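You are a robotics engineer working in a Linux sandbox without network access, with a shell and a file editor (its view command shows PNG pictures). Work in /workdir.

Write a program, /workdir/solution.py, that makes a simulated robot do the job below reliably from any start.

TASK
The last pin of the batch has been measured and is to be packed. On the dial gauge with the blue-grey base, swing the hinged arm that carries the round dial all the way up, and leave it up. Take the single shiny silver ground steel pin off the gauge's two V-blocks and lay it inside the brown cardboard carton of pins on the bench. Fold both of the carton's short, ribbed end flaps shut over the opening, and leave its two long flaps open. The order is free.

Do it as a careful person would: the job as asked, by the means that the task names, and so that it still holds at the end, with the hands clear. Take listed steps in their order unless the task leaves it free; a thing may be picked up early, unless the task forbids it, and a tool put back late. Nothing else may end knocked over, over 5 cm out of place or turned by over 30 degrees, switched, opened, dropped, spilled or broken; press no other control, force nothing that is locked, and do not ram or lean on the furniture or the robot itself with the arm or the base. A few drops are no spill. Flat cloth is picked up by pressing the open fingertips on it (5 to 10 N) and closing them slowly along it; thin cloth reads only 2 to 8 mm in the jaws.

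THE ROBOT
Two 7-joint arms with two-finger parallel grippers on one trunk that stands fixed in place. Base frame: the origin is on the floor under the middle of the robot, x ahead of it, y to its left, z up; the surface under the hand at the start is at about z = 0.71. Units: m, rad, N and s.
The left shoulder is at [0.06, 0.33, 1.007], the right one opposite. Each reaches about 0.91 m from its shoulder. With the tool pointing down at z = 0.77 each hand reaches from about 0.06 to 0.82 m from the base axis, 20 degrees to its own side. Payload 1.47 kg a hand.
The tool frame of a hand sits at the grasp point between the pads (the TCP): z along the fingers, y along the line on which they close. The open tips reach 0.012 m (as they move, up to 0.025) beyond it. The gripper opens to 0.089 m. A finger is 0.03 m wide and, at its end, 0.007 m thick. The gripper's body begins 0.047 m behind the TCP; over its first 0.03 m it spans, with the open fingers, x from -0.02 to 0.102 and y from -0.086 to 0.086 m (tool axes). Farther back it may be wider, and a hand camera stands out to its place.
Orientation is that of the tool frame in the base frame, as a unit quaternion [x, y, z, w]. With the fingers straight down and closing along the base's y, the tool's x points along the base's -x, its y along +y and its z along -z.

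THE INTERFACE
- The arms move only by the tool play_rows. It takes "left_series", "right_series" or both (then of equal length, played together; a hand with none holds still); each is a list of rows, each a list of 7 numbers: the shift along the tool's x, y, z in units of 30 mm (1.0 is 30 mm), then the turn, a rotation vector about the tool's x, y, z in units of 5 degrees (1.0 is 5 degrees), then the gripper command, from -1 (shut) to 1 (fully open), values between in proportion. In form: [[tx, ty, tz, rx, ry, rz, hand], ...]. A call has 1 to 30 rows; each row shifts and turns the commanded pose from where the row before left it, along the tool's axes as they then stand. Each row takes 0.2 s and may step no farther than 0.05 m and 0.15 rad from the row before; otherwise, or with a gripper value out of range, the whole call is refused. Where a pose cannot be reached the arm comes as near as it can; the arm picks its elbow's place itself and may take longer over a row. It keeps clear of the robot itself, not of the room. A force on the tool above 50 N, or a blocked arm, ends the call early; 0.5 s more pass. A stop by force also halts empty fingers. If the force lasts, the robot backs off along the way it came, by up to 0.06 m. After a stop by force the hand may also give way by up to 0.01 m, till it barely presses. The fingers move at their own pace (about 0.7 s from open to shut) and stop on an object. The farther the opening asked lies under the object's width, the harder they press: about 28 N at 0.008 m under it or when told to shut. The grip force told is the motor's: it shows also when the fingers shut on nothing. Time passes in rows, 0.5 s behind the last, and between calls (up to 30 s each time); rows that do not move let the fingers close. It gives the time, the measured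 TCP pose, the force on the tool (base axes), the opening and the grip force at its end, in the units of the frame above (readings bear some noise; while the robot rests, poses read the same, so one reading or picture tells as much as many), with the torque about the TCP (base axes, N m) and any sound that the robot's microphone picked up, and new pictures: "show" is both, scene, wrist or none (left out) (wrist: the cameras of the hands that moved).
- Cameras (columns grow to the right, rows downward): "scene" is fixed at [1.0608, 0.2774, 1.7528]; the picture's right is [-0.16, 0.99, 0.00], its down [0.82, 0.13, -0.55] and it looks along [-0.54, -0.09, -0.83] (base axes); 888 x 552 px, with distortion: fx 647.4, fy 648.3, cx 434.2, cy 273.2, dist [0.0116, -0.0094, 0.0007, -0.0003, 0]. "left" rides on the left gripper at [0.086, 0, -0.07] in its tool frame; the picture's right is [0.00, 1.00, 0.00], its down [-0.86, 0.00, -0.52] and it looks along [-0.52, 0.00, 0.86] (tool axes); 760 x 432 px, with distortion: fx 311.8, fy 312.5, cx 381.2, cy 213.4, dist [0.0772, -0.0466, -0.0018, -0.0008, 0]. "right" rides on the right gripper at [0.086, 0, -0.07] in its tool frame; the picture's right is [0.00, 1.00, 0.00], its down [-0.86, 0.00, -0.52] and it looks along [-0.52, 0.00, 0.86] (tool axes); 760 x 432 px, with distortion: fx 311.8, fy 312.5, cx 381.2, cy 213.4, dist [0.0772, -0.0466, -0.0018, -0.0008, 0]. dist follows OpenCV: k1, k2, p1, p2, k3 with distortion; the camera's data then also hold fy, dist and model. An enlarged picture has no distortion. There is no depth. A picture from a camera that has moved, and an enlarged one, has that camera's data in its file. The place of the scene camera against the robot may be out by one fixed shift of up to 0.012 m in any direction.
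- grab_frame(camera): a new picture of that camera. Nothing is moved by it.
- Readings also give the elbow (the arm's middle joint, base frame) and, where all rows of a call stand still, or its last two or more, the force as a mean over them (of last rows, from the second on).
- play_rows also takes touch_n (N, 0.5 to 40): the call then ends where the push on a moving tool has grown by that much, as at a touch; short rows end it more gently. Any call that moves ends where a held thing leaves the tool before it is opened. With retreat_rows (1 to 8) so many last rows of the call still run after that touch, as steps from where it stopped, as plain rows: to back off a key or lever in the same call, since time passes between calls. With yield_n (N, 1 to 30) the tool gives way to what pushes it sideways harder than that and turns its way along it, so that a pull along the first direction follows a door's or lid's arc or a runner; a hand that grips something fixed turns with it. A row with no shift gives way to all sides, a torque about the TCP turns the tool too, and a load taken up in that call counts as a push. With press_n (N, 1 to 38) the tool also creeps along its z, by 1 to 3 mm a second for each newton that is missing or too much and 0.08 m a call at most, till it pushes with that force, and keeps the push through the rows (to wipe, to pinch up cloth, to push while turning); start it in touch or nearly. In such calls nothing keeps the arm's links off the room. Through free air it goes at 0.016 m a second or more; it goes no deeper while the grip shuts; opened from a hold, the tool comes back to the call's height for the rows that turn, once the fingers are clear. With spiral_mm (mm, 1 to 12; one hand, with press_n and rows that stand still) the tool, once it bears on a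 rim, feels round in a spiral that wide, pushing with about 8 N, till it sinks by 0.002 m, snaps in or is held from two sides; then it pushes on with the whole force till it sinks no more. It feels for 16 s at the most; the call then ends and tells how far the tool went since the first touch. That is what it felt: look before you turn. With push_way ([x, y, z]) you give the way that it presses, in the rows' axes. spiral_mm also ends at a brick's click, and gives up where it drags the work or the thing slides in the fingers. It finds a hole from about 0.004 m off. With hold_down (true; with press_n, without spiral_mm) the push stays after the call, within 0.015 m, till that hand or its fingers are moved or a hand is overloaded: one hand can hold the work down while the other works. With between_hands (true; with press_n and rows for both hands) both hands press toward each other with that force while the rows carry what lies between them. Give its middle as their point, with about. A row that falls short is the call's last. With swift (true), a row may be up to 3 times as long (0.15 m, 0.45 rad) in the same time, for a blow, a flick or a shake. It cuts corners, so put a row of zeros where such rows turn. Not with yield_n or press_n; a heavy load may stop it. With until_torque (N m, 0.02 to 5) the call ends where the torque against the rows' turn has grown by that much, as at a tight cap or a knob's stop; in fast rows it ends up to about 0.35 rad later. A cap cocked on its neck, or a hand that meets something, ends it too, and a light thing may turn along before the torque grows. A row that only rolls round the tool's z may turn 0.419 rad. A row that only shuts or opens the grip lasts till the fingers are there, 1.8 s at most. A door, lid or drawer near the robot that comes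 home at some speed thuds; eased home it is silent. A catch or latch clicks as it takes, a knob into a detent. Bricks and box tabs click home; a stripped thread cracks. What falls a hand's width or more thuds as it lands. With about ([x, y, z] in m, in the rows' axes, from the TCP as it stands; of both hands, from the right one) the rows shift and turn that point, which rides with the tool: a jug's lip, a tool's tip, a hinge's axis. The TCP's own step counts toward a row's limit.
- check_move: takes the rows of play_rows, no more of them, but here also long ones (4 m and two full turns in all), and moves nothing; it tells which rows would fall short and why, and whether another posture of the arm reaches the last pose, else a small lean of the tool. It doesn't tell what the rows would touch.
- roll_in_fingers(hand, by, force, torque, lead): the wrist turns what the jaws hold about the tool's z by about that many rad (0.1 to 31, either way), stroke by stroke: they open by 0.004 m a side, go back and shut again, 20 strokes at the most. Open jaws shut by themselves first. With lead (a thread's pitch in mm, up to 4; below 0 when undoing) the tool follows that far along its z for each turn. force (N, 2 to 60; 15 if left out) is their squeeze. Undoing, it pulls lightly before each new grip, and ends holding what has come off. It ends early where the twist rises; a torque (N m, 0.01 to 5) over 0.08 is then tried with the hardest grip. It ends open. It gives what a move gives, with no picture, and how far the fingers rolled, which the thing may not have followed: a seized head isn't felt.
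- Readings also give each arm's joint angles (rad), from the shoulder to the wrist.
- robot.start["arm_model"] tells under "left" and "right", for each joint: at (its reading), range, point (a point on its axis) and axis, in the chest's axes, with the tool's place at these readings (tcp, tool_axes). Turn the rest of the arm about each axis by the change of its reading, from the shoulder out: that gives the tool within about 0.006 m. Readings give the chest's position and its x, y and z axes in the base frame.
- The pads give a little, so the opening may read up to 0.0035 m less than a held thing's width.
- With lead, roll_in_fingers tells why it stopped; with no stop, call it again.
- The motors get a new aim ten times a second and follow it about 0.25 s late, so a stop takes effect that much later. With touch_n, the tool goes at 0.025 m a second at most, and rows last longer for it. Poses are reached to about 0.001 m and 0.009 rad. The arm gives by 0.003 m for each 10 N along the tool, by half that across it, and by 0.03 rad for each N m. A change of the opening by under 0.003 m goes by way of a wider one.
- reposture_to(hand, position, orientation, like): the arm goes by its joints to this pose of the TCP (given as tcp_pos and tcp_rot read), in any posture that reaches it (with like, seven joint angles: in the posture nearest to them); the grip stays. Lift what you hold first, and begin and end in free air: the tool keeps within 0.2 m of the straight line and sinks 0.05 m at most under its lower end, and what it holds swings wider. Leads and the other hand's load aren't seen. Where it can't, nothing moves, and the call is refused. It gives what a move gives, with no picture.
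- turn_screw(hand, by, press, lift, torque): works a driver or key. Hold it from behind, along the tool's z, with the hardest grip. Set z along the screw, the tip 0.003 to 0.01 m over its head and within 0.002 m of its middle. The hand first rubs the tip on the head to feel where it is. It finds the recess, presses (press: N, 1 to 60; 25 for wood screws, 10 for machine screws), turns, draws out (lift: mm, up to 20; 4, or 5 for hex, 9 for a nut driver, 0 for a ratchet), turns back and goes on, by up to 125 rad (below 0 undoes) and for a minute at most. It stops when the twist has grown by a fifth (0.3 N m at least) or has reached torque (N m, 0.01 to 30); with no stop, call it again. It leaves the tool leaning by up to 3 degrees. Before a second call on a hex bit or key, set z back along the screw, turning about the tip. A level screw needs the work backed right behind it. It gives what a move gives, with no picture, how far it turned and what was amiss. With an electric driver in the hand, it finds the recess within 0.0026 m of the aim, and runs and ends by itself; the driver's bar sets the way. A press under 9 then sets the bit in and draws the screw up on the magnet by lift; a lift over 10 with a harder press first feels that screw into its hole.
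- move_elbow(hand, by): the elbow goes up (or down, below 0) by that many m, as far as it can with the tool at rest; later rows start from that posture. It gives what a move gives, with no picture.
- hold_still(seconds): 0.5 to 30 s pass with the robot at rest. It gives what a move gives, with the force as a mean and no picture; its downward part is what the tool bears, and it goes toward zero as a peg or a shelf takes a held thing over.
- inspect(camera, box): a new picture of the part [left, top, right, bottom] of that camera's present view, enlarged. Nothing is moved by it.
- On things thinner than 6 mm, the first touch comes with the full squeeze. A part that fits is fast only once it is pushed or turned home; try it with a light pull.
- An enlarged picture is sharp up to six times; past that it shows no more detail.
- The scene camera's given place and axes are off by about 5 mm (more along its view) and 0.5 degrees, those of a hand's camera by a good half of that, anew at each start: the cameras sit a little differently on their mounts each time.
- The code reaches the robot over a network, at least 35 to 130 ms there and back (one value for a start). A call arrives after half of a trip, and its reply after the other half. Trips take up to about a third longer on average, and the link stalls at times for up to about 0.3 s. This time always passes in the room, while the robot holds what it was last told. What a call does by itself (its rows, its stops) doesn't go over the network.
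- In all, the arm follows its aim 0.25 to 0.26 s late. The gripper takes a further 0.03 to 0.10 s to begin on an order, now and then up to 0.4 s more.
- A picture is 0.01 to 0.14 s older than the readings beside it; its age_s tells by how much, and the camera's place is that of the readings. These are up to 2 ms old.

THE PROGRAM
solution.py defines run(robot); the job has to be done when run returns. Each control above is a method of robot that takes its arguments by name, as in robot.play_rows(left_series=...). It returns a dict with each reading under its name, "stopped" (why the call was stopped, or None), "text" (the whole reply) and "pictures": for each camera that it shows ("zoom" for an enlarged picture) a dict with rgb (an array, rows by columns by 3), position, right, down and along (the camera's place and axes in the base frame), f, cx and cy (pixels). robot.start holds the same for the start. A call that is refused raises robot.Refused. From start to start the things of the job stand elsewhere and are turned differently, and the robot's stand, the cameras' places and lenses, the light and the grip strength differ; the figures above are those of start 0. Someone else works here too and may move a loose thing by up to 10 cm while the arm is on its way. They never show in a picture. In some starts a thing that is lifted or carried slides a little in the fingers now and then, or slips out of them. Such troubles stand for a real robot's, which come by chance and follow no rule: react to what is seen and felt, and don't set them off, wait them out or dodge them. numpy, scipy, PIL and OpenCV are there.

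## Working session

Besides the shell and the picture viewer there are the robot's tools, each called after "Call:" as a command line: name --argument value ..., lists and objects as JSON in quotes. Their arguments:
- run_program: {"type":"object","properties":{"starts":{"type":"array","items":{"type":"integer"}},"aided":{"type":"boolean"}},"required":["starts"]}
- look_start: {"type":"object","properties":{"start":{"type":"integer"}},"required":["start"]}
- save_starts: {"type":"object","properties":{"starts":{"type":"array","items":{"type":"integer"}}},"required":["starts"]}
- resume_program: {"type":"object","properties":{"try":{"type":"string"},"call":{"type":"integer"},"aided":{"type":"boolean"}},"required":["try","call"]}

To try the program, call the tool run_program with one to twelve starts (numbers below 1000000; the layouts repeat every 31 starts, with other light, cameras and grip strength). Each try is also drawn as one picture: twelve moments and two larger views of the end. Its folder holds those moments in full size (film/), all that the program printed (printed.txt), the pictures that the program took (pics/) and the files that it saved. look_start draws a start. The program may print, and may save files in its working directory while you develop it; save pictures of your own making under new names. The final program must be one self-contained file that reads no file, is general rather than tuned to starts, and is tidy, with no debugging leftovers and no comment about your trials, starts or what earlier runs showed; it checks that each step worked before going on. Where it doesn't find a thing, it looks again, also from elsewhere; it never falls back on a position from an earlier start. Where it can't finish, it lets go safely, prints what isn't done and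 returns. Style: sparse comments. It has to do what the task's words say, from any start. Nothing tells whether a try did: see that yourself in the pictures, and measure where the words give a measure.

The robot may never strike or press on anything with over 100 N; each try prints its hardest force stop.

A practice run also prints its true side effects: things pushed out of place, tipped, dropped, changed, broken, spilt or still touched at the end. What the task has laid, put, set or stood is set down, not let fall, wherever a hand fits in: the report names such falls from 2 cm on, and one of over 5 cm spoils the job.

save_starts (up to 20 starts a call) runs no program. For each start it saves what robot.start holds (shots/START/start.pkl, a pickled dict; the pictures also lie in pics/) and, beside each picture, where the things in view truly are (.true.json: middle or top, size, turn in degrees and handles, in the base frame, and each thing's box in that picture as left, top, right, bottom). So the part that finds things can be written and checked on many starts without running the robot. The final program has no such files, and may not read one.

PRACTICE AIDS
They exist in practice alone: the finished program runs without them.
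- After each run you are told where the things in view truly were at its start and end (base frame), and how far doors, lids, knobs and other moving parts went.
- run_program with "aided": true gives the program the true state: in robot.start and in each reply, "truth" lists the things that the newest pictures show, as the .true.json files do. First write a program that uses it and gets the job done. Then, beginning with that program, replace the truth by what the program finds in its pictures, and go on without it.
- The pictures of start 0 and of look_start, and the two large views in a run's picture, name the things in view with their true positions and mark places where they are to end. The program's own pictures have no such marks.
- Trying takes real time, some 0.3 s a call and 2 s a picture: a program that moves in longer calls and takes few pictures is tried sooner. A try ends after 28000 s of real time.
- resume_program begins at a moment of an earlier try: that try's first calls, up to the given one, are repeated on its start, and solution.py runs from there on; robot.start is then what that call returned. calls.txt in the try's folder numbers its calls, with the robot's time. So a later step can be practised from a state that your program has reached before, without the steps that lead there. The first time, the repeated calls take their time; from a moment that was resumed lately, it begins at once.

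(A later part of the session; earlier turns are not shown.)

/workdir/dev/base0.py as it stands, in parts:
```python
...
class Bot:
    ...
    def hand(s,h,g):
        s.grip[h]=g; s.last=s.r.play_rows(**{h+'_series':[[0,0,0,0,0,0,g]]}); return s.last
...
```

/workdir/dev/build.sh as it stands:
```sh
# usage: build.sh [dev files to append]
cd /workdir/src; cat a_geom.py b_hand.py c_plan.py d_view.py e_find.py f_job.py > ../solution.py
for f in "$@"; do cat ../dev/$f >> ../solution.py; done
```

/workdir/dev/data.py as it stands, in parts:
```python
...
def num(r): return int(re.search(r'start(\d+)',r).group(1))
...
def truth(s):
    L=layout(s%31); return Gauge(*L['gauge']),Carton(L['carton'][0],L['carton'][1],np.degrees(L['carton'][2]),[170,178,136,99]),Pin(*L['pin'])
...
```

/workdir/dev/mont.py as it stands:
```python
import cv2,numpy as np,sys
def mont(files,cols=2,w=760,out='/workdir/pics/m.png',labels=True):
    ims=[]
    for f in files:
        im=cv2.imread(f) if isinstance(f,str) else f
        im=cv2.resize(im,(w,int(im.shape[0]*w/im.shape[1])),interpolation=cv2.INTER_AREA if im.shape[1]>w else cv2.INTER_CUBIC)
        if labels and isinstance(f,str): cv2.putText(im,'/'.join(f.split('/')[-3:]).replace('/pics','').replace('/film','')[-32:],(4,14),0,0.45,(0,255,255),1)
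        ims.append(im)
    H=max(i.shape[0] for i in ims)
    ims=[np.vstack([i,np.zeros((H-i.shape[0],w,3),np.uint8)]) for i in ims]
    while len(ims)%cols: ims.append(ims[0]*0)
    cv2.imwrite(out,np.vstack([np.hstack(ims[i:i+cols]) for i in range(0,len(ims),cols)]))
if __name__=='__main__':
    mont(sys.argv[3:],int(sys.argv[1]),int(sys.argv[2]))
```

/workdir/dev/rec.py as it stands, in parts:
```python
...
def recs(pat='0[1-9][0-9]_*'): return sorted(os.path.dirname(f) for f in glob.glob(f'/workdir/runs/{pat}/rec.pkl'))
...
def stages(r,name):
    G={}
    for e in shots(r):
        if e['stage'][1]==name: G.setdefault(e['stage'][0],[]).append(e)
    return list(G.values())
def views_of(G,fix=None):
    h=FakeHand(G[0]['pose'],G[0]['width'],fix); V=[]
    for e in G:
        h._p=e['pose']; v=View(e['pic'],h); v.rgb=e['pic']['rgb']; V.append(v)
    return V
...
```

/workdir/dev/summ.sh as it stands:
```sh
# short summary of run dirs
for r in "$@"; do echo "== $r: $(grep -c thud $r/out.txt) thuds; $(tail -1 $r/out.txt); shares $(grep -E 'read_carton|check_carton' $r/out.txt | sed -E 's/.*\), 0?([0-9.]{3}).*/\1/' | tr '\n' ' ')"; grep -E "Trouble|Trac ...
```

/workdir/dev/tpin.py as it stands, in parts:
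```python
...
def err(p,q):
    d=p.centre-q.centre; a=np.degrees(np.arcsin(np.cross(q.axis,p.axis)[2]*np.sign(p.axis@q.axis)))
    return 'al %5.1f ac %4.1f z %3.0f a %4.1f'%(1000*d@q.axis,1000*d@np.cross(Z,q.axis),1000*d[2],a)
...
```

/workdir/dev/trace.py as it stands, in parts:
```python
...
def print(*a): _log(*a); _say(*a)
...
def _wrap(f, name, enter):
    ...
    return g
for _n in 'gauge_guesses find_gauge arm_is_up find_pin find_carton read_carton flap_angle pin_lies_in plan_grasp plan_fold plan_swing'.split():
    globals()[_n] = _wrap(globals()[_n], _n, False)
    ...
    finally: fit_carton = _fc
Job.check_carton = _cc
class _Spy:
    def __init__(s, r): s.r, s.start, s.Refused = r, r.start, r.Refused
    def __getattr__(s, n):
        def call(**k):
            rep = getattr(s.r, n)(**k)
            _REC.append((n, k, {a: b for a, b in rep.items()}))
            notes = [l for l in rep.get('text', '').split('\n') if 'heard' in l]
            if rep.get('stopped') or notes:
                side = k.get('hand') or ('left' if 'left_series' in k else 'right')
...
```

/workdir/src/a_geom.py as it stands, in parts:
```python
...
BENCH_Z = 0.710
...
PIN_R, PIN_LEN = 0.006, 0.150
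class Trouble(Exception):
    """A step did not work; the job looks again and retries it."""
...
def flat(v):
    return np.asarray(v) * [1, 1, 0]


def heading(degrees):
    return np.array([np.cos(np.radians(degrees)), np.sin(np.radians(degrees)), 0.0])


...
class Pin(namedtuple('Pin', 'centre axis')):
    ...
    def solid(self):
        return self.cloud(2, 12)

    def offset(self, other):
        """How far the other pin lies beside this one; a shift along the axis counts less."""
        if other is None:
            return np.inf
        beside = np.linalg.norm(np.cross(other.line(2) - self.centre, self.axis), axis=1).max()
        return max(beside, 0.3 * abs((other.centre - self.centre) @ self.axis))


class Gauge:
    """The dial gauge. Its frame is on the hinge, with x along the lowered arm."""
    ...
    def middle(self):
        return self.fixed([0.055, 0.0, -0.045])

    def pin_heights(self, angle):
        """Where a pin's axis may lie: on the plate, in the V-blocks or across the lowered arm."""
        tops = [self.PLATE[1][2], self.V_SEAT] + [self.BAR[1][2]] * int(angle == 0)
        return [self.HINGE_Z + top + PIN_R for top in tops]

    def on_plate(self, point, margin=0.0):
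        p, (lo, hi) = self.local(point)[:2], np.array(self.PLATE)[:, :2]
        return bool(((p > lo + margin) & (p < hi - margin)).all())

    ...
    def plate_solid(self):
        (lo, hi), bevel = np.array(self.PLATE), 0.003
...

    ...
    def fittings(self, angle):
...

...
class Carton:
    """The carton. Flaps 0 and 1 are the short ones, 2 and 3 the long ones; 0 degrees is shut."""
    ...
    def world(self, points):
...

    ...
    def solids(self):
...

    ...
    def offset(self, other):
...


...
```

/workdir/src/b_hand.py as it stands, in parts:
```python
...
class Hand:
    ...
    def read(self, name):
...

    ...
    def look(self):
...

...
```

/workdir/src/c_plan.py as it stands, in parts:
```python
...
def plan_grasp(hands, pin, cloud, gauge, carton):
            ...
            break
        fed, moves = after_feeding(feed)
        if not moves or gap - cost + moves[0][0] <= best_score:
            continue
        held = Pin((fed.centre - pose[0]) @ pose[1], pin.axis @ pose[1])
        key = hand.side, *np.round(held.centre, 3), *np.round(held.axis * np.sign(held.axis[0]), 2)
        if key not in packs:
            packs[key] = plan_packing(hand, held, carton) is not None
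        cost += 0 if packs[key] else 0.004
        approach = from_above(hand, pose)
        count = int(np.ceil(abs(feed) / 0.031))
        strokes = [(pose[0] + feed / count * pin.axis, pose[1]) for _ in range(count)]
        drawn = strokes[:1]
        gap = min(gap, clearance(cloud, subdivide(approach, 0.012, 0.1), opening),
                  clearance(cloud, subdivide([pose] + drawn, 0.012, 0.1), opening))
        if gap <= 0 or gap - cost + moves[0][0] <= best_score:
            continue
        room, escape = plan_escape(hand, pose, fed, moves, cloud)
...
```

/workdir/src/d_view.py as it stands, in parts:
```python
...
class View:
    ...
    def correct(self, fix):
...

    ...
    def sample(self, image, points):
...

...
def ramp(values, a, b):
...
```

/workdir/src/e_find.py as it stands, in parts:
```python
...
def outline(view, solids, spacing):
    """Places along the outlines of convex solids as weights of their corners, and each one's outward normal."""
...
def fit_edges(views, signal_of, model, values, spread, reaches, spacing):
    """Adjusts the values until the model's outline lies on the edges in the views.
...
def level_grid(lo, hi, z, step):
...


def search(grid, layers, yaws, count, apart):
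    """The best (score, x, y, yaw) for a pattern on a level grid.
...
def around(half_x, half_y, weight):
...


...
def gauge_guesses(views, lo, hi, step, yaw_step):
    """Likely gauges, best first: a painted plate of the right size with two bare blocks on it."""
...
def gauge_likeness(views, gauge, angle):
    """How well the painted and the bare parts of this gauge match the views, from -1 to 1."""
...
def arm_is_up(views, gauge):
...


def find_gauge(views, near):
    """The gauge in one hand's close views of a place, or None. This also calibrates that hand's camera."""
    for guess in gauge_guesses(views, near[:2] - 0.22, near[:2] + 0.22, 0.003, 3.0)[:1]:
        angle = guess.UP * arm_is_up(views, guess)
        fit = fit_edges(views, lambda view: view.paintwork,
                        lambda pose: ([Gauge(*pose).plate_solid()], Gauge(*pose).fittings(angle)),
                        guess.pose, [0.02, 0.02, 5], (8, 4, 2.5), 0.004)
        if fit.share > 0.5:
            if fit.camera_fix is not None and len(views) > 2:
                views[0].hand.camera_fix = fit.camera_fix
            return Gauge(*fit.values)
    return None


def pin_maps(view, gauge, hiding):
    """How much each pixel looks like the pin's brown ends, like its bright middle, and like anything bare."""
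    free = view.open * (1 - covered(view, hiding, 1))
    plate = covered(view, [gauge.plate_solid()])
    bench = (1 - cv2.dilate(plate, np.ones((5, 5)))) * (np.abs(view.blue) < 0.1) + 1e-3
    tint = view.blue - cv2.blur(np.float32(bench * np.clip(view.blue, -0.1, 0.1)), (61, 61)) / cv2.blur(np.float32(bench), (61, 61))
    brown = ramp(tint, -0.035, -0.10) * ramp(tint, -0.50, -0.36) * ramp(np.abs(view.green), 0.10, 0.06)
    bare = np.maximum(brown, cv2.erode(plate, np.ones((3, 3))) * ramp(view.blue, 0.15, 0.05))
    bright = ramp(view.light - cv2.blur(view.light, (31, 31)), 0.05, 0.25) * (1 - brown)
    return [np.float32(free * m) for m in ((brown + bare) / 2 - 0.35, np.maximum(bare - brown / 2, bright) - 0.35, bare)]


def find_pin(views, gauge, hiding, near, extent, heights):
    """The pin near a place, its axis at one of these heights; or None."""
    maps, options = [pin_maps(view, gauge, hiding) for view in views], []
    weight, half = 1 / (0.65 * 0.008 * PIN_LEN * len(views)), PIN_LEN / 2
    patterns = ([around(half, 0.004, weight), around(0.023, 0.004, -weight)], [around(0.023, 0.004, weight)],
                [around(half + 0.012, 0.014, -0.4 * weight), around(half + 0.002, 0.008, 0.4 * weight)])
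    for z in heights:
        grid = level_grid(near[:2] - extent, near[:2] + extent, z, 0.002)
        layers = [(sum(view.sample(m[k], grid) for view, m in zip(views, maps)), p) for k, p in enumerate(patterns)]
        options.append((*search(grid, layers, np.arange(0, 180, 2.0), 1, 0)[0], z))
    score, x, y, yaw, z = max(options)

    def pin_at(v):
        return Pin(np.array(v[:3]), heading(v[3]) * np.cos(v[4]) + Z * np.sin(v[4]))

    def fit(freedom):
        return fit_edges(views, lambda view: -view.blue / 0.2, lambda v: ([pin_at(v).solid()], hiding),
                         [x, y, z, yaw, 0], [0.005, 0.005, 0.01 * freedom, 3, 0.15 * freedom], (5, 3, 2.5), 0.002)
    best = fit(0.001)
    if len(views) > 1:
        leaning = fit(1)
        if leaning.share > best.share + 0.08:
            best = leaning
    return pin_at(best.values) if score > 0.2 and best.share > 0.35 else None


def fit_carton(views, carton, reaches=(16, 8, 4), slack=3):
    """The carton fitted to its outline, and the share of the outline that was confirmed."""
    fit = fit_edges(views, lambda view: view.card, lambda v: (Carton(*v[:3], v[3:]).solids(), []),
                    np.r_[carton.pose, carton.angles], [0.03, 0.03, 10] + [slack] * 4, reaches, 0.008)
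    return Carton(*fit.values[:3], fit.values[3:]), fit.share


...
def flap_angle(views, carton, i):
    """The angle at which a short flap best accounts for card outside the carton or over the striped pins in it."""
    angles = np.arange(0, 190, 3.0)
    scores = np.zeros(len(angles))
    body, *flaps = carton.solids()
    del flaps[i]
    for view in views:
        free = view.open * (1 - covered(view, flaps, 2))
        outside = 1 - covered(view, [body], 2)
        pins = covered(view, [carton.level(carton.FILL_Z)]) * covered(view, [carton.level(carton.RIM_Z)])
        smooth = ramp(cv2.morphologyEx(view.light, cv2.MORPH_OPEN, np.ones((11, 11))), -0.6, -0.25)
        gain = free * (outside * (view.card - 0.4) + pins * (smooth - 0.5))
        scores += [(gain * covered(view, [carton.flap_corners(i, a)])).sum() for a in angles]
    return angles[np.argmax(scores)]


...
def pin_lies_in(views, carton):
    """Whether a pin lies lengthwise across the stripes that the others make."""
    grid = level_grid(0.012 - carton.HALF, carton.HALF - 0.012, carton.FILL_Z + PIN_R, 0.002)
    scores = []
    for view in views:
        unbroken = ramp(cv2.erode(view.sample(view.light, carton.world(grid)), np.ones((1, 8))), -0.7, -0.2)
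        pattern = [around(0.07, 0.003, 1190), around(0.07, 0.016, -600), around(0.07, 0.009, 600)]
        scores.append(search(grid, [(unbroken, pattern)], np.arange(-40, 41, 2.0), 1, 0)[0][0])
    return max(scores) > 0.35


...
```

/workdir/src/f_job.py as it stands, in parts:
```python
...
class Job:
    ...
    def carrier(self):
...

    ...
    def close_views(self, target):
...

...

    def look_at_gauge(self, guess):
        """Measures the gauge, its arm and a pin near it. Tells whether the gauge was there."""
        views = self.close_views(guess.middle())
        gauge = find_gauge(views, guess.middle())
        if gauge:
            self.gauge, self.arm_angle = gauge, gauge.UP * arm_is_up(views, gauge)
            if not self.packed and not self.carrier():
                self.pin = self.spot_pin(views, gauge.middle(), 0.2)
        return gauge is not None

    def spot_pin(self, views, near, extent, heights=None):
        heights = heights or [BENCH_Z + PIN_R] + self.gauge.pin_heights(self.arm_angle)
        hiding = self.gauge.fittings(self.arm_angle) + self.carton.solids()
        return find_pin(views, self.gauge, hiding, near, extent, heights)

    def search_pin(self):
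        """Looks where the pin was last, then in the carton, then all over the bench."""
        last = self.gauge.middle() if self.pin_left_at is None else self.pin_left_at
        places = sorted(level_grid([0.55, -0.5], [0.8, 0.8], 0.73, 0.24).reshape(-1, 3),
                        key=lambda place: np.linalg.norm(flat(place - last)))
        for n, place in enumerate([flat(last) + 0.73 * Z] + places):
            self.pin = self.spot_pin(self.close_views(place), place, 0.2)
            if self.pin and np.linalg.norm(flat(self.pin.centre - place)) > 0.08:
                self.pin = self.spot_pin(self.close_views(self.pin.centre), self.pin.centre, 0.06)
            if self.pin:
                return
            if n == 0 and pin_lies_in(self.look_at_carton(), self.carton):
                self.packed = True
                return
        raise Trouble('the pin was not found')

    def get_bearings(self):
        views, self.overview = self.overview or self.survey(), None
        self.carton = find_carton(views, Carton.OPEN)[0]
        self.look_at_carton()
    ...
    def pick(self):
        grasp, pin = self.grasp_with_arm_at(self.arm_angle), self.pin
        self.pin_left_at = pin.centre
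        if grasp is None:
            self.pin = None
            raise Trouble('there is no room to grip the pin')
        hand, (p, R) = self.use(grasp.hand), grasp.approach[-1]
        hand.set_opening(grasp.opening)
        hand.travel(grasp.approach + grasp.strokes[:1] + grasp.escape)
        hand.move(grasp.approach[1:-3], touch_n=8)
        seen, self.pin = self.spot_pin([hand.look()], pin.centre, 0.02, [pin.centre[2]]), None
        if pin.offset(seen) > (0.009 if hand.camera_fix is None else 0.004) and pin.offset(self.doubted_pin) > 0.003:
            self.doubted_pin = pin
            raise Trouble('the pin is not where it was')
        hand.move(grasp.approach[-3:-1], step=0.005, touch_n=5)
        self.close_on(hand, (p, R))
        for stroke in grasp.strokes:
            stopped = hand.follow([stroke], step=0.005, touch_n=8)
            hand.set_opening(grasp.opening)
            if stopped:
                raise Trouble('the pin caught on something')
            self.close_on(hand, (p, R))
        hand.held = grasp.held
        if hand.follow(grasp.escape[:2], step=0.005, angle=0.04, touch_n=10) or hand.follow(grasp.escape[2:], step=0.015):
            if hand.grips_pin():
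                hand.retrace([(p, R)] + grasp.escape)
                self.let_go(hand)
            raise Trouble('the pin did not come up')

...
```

View /workdir/pics/m.png

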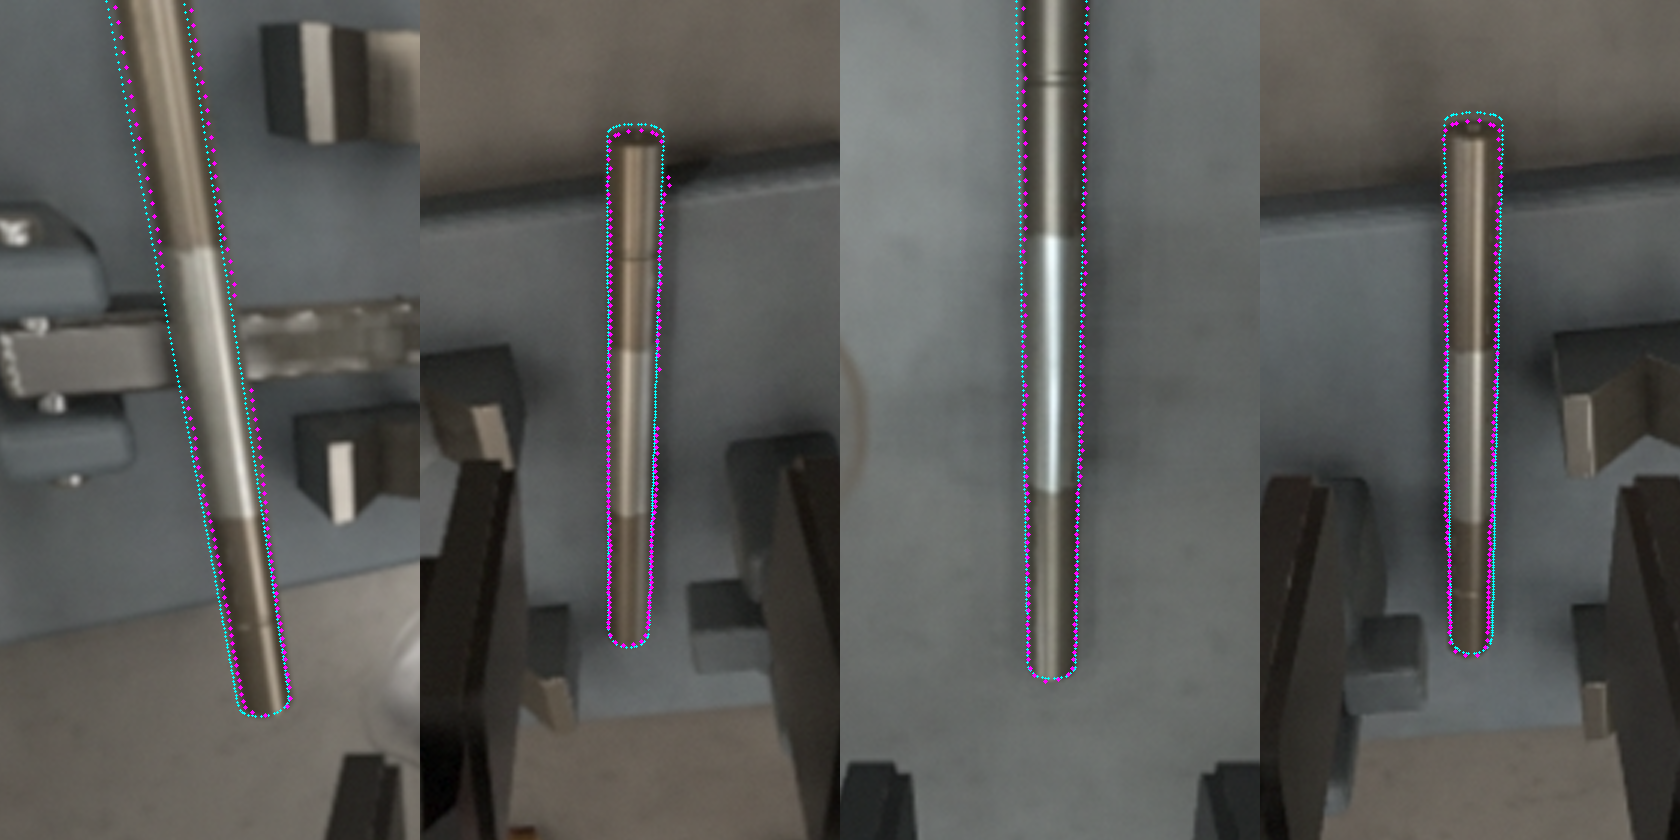

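```bash
cd /workdir/src; python3 - <<'E'
def sub(f,a,b):
    s=open(f).read(); assert s.count(a)==1,(f,a,s.count(a)); open(f,'w').write(s.replace(a,b))
def between(f,a,b,new):
    s=open(f).read(); i=s.index(a); j=s.index(b,i); open(f,'w').write(s[:i]+new+s[j:])
between('e_find.py','def find_gauge(views, near):','def pin_maps','''def fit_gauge(views, guess, hiding):
    """The best fit to the plate's outline. It starts from several places, as a pin along an edge looks like one."""
    angle = guess.UP * arm_is_up(views, guess)
    shifts = [(0, 0, 0), (0.012, 0, 0), (-0.012, 0, 0), (0, 0.012, 0), (0, -0.012, 0)]
    fit = max((fit_edges(views, lambda view: view.paintwork,
                         lambda pose: ([Gauge(*pose).plate_solid()], Gauge(*pose).fittings(angle) + hiding),
                         guess.pose + guess.R @ shift, [0.02, 0.02, 5], (8, 4, 2.5), 0.004) for shift in shifts),
              key=lambda f: f.share)
    for view in views if fit.camera_fix is not None else []:
        view.correct(fit.camera_fix)
    return fit


''')
between('e_find.py','def find_pin(views','def fit_carton','''def fit_pin(views, pin, hiding, freedom=0.001):
    """The pin fitted to its outline, and the share that was confirmed. With freedom 1 its height and tilt are too."""
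    def pin_at(v):
        return Pin(np.array(v[:3]), heading(v[3]) * np.cos(v[4]) + Z * np.sin(v[4]))
    values = [*pin.centre, np.degrees(np.arctan2(pin.axis[1], pin.axis[0])), np.arcsin(pin.axis[2])]
    fit = fit_edges(views, lambda view: -view.blue / 0.2, lambda v: ([pin_at(v).solid()], hiding),
                    values, [0.005, 0.005, 0.01 * freedom, 3, 0.15 * freedom], (5, 3, 2.5), 0.002)
    return pin_at(fit.values), fit.share


def find_pin(views, gauge, hiding, near, extent, heights):
    """The pin near a place, its axis at one of these heights; or None."""
    maps, options = [pin_maps(view, gauge, hiding) for view in views], []
    weight, half = 1 / (0.65 * 0.008 * PIN_LEN * len(views)), PIN_LEN / 2
    patterns = ([around(half, 0.004, weight), around(0.023, 0.004, -weight)], [around(0.023, 0.004, weight)],
                [around(half + 0.012, 0.014, -0.4 * weight), around(half + 0.002, 0.008, 0.4 * weight)])
    for z in heights:
        grid = level_grid(near[:2] - extent - half, near[:2] + extent + half, z, 0.002)
        layers = [(sum(view.sample(m[k], grid) for view, m in zip(views, maps)), p) for k, p in enumerate(patterns)]
        options.append((*search(grid, layers, np.arange(0, 180, 2.0), 1, 0)[0], z))
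    score, x, y, yaw, z = max(options)
    (pin, share), (leaning, leaning_share) = (fit_pin(views, Pin(np.array([x, y, z]), heading(yaw)), hiding, freedom)
                                              for freedom in (0.001, 1))
    if leaning_share > share + 0.08:
        pin, share = leaning, leaning_share
    return pin if score > 0.2 and share > 0.35 else None


''')
sub('e_find.py','''        smooth = ramp(cv2.morphologyEx(view.light, cv2.MORPH_OPEN, np.ones((11, 11))), -0.6, -0.25)
''','''        high, low = (cv2.morphologyEx(view.light, op, np.ones((13, 13))) for op in (cv2.MORPH_CLOSE, cv2.MORPH_OPEN))
        smooth = ramp(high - low, 0.45, 0.25)
''')
sub('e_find.py','''        unbroken = ramp(cv2.erode(view.sample(view.light, carton.world(grid)), np.ones((1, 8))), -0.7, -0.2)
''','''        darkest = cv2.erode(view.sample(view.light, carton.world(grid)), np.ones((1, 8)))
        unbroken = ramp(darkest - np.percentile(darkest, 35), 0.3, 0.8)
''')
sub('c_plan.py','''        cost += 0 if packs[key] else 0.004
''','''        if not packs[key]:
            cost += 0.004 if gauge.on_plate(pin.centre) else 0.03
''')
between('f_job.py','    def look_at_gauge(self','    def search_pin','''    def look_at_gauge(self, guess):
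        """Measures the gauge, its arm and a pin near it, and calibrates the camera. Tells whether it was there."""
        near = guess.middle()
        views = self.close_views(near)
        for gauge in gauge_guesses(views, near[:2] - 0.22, near[:2] + 0.22, 0.003, 3.0)[:1]:
            pin, loose = None, not self.packed and not self.carrier()
            for _ in range(1 + loose):
                fit = fit_gauge(views, gauge, [pin.solid()] if pin else [])
                gauge = Gauge(*fit.values)
                angle = gauge.UP * arm_is_up(views, gauge)
                pin = self.spot_pin(views, gauge, angle, gauge.middle(), 0.16) if loose else None
            if fit.share > 0.7:
                self.gauge, self.arm_angle, self.pin = gauge, angle, pin
                if fit.camera_fix is not None:
                    views[0].hand.camera_fix = fit.camera_fix
                return True
        return False

    def spot_pin(self, views, gauge, angle, near, extent):
        heights = [BENCH_Z + PIN_R] + gauge.pin_heights(angle)
        return find_pin(views, gauge, gauge.fittings(angle) + self.carton.solids(), near, extent, heights)

    def look_for_pin(self, place, extent):
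        self.pin = self.spot_pin(self.close_views(place), self.gauge, self.arm_angle, place, extent)

    def check_pin(self, hand, pin):
        """A pin that the close views have twice put at the same place is trusted."""
        seen, share = fit_pin([hand.look()], pin, self.gauge.fittings(self.arm_angle))
        moved = share < 0.5 or pin.offset(seen) > (0.009 if hand.camera_fix is None else 0.004)
        if moved and pin.offset(self.doubted_pin) > 0.003:
            self.doubted_pin = pin
            raise Trouble('the pin is not where it was')

''')
sub('f_job.py','''            self.pin = self.spot_pin(self.close_views(place), place, 0.2)
            if self.pin and np.linalg.norm(flat(self.pin.centre - place)) > 0.08:
                self.pin = self.spot_pin(self.close_views(self.pin.centre), self.pin.centre, 0.06)
''','''            self.look_for_pin(place, 0.18)
            if self.pin and np.linalg.norm(flat(self.pin.centre - place)) > 0.08:
                self.look_for_pin(self.pin.centre, 0.03)
''')
sub('f_job.py','''        seen, self.pin = self.spot_pin([hand.look()], pin.centre, 0.02, [pin.centre[2]]), None
        if pin.offset(seen) > (0.009 if hand.camera_fix is None else 0.004) and pin.offset(self.doubted_pin) > 0.003:
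            self.doubted_pin = pin
            raise Trouble('the pin is not where it was')
''','''        self.check_pin(hand, pin)
''')
sub('f_job.py','''        self.pin_left_at = pin.centre
        if grasp is None:
            self.pin = None
''','''        self.pin_left_at, self.pin = pin.centre, None
        if grasp is None:
''')
sub('../dev/trace.py',"'gauge_guesses find_gauge arm_is_up find_pin","'fit_gauge find_pin")
s=open('../dev/trace.py').read()
s=s.replace("Job.check_carton = _cc\n","""Job.check_carton = _cc
_fp = fit_pin
def _cp(self, hand, pin, f=Job.check_pin):
    global fit_pin
    fit_pin = _wrap(_fp, 'check_pin', False)
    try: f(self, hand, pin)
    finally: fit_pin = _fp
Job.check_pin = _cp
""")
open('../dev/trace.py','w').write(s)
E
cd ../dev; cat > tg2.py <<'E'
from rec import *
import data,time
from tpin import err
def s2(*a):
    r=search(*a); S.append(r[0][0]); return r
def test(V,g,c,p,name):
    near=g.middle()+[.01,-.01,0]; t=time.time()
    G=gauge_guesses(V,near[:2]-.22,near[:2]+.22,.003,3.)[0]; pin=None; o=name
    for k in range(2):
        fit=fit_gauge(V,G,[pin.solid()] if pin else []); G=Gauge(*fit.values); a=100*arm_is_up(V,G)
        data.search=s2; S.clear()
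        pin=find_pin(V,G,G.fittings(a)+c.solids(),G.middle(),.16,[.716]+G.pin_heights(a)); data.search=search
        o+=f' | {((G.pose-g.pose)*[1000,1000,1]).round(1)} q{fit.share:.2f}'
    print(o,f'up {int(a>0)} {gauge_likeness(V,G,100)-gauge_likeness(V,G,0):.2f} pin {max(S):.2f}',err(pin,p) if pin else None,'%.0fs'%(time.time()-t),flush=True)
S=[]
for r in (recs(sys.argv[1]) if sys.argv[1:] else recs()):
    g,c,p=truth(num(r))
    for G in stages(r,'look_at_gauge')[:2]: test(views_of(G),g,c,p,r[-8:])
E
python3 tg2.py
```

```text
0_start0 | [-1.1  0.9 -0.2] q0.95 | [-1.1  0.9 -0.2] q0.99 up 0 -0.32 pin 0.77 al  -0.9 ac -1.9 z  -0 a -0.1 11s
0_start0 | [-1.1  1.  -0.3] q0.95 | [-1.1  1.  -0.3] q1.00 up 1 0.32 pin 0.85 al  -0.8 ac -1.9 z  -0 a -0.1 10s
_start64 | [-0.8  0.1 -0.2] q0.93 | [-0.8  0.1 -0.2] q0.97 up 0 -0.34 pin 0.72 al  -0.3 ac -1.3 z  -0 a  0.2 11s
_start64 | [-1.2  0.3 -0.2] q0.99 | [-1.2  0.3 -0.2] q0.99 up 1 0.31 pin 0.13 None 9s
_start65 | [-0.8 -0.8  0.1] q0.97 | [-0.8 -0.8  0.1] q1.00 up 0 -0.34 pin 0.67 al   0.3 ac -1.0 z   0 a -0.1 11s
_start65 | [-0.8 -0.6  0.1] q0.97 | [-0.8 -0.6  0.1] q0.99 up 1 0.29 pin 0.87 al   0.0 ac -0.9 z   0 a -0.1 9s
_start67 | [0.8 0.2 0. ] q0.91 | [0.6 0.2 0. ] q1.00 up 0 -0.24 pin 0.45 al  -0.7 ac  5.6 z  -0 a -0.0 11s
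_start67 | [0.9 0.2 0. ] q0.90 | [0.8 0.2 0. ] q1.00 up 0 -0.24 pin 0.45 al  -1.1 ac  5.5 z  -0 a  0.0 11s
_start68 | [-0.8  0.1  0.1] q0.92 | [-0.8  0.1  0.1] q0.92 up 0 -0.34 pin 0.45 al  -0.1 ac -0.4 z  -0 a -0.0 11s
_start68 | [-0.8 -0.2  0.1] q0.90 | [-0.8 -0.2  0.1] q0.92 up 1 0.23 pin 0.90 al  -0.3 ac -0.3 z  -0 a -0.1 9s
_start69 | [-1.  -0.9  0.4] q0.88 | [-1.  -0.9  0.4] q0.91 up 0 -0.33 pin 0.63 al   1.0 ac -0.1 z  -0 a  0.2 11s
_start69 | [-1.3 -1.1  0.4] q0.89 | [-1.3 -1.1  0.4] q0.92 up 1 0.27 pin 0.85 al   1.1 ac -0.3 z  -0 a  0.3 9s
_start70 | [ 0.4 -0.8 -0. ] q0.76 | [ 0.4 -0.8 -0. ] q0.99 up 0 -0.32 pin 0.66 al  -2.8 ac -1.7 z  -0 a -0.2 11s
_start70 | [-0.1 -0.9  0.1] q0.77 | [-0.1 -0.9  0.1] q0.99 up 1 0.32 pin 0.70 al  -2.1 ac -1.6 z  -0 a -0.2 9s
_start73 | [-0.1 -0.8 -0.1] q0.92 | [-0.2 -0.8 -0.1] q1.00 up 0 -0.32 pin 0.48 al   3.1 ac  2.4 z  -0 a -0.0 10s
_start73 | [-0.2 -0.5 -0.1] q0.92 | [-0.4 -0.5 -0.1] q1.00 up 0 -0.32 pin 0.48 al   3.5 ac  2.7 z  -0 a -0.0 11s
_start74 | [-0.9 -1.1 -0. ] q0.87 | [-1.1 -1.1 -0.1] q1.00 up 0 -0.31 pin 0.50 al   1.2 ac -0.0 z   0 a  0.0 11s
_start74 | [-1.1 -1.4 -0. ] q0.90 | [-1.5 -1.4 -0. ] q1.00 up 0 -0.30 pin 0.41 al   1.6 ac -0.3 z  -0 a -0.0 11s
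_start75 | [-0.  -0.3 -0.1] q0.96 | [-0.  -0.3 -0.1] q0.99 up 0 -0.33 pin 0.47 al   0.5 ac -0.8 z   0 a  0.2 10s
_start75 | [-0.1 -0.4 -0.1] q0.96 | [-0.  -0.3 -0.1] q0.99 up 1 0.24 pin 0.88 al   0.4 ac -0.9 z   0 a  0.3 9s
_start76 | [ 0.4 -0.4  0. ] q0.88 | [ 0.2 -0.4  0. ] q1.00 up 0 -0.34 pin 0.53 al  -0.3 ac  1.3 z   0 a  0.1 11s
_start76 | [ 0.4 -0.5  0.1] q0.83 | [ 0.2 -0.4  0.1] q0.99 up 1 0.27 pin 0.87 al   0.3 ac  0.8 z   0 a  0.2 9s
_start77 | [ 0.1 -0.2 -0.1] q0.91 | [-0.1 -0.2 -0.1] q1.00 up 0 -0.33 pin 0.44 al   0.2 ac  0.0 z  -0 a -0.0 11s
_start77 | [-0.2 -0.3 -0.1] q0.81 | [-0.4 -0.2 -0.1] q0.98 up 1 0.25 pin 0.80 al   0.6 ac -0.4 z  -0 a -0.0 9s
_start83 | [-1.2 -0.1 -0.1] q0.95 | [-1.2 -0.1 -0.1] q0.97 up 0 -0.27 pin 0.77 al   0.3 ac -1.1 z   0 a  0.3 9s
_start83 | [-0.9 -0.2 -0.1] q0.97 | [-0.9 -0.2 -0.1] q1.00 up 1 0.25 pin 0.81 al   0.6 ac -1.0 z   0 a  0.3 8s
```

```bash
cd /workdir/dev; cat > tc2.py <<'E'
from rec import *
import data
S=[]
def s2(*a):
    r=search(*a); S.append(r[0][0]); return r
for r in (recs(sys.argv[1]) if sys.argv[1:] else recs()):
    g,c,p=truth(num(r)); txt=open(r+'/out.txt').read()
    folds=[int(x) for x in re.findall(r'fold @(\d+)',txt)]; o=r[-8:]
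    for G in stages(r,'look_at_carton')[:6]:
        V=views_of(G)
        if len(V)<2: continue
        n=sum(f<G[0]['i'] for f in folds); a=c.angles.copy(); a[:min(n,2)]=0
        C,q=fit_carton(V,Carton(*c.pose,a))
        o+=f' | {flap_angle(V,C,0):3.0f} {flap_angle(V,C,1):3.0f}'
        if n==0:
            S.clear(); data.search=s2; pin_lies_in(V,C); data.search=search; o+=' pin %.2f %.2f'%tuple(S)
    print(o,flush=True)
E
python3 tc2.py
```

```text
0_start0 | 171 177 pin 0.38 0.11 | 171 177 pin 0.23 0.40 | 171 177 pin 0.98 0.94 |   0 177 |   0   0
_start64 | 171 177 pin 0.26 0.17 | 171 177 pin 0.16 0.41 | 174 177 pin 0.97 0.95 |   0 177 |   0   0
_start65 | 174 174 pin 0.10 0.29 | 171 174 pin 0.16 0.41 | 174 174 pin 0.96 0.98 |   0 174 |   0   0
_start67 | 171 177 pin 0.17 0.10 | 174 174 pin 0.16 0.41 | 174 177 pin 0.99 0.94 |   0 177 |   0   0
_start68 | 171 177 pin 0.24 0.09 | 171 177 pin 0.16 0.41 | 171 177 pin 0.89 0.99 |   0 177 |   0   0 |   0   0
_start69 | 171 177 pin 0.13 0.29 | 171 177 pin 0.38 0.41 | 171 177 pin 0.98 0.82 |   0 177 |   3   0
_start70 | 174 177 pin 0.46 0.21 | 174 177 pin 0.16 0.41 | 174 177 pin 0.97 0.94 |   0 177 |   0   0
_start73 | 171 177 pin 0.05 0.32 | 171 177 pin 0.16 0.43 | 171 177 pin 0.89 0.97 |   0 177 |   0   0
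_start74 | 171 177 pin 0.07 0.17
_start75 | 174 177 pin 0.31 0.12 | 171 177 pin 0.19 0.41 | 174 177 pin 0.96 0.77 |   0 177 |   0   0
_start76 | 171 177 pin 0.03 0.11 | 171 174 pin 0.17 0.41 | 171 177 pin 0.95 0.99 |   0 177 |   0   0 |   0   0
_start77 | 174 177 pin 0.08 0.28 | 174 174 pin 0.14 0.41 | 174 177 pin 0.98 0.94 |   0 177 |   0   0
_start83 | 171 177 pin 0.29 0.19 | 171 177 pin 0.18 0.41 | 171 177 pin 0.98 0.93 |   0 177 |   0   0
```

```bash
cd /workdir; sed -i 's/return max(scores) > 0.35/return max(scores) > 0.65/' src/e_find.py; sh dev/build.sh trace.py; python3 -c "import solution"
```

```text
(no output)
```

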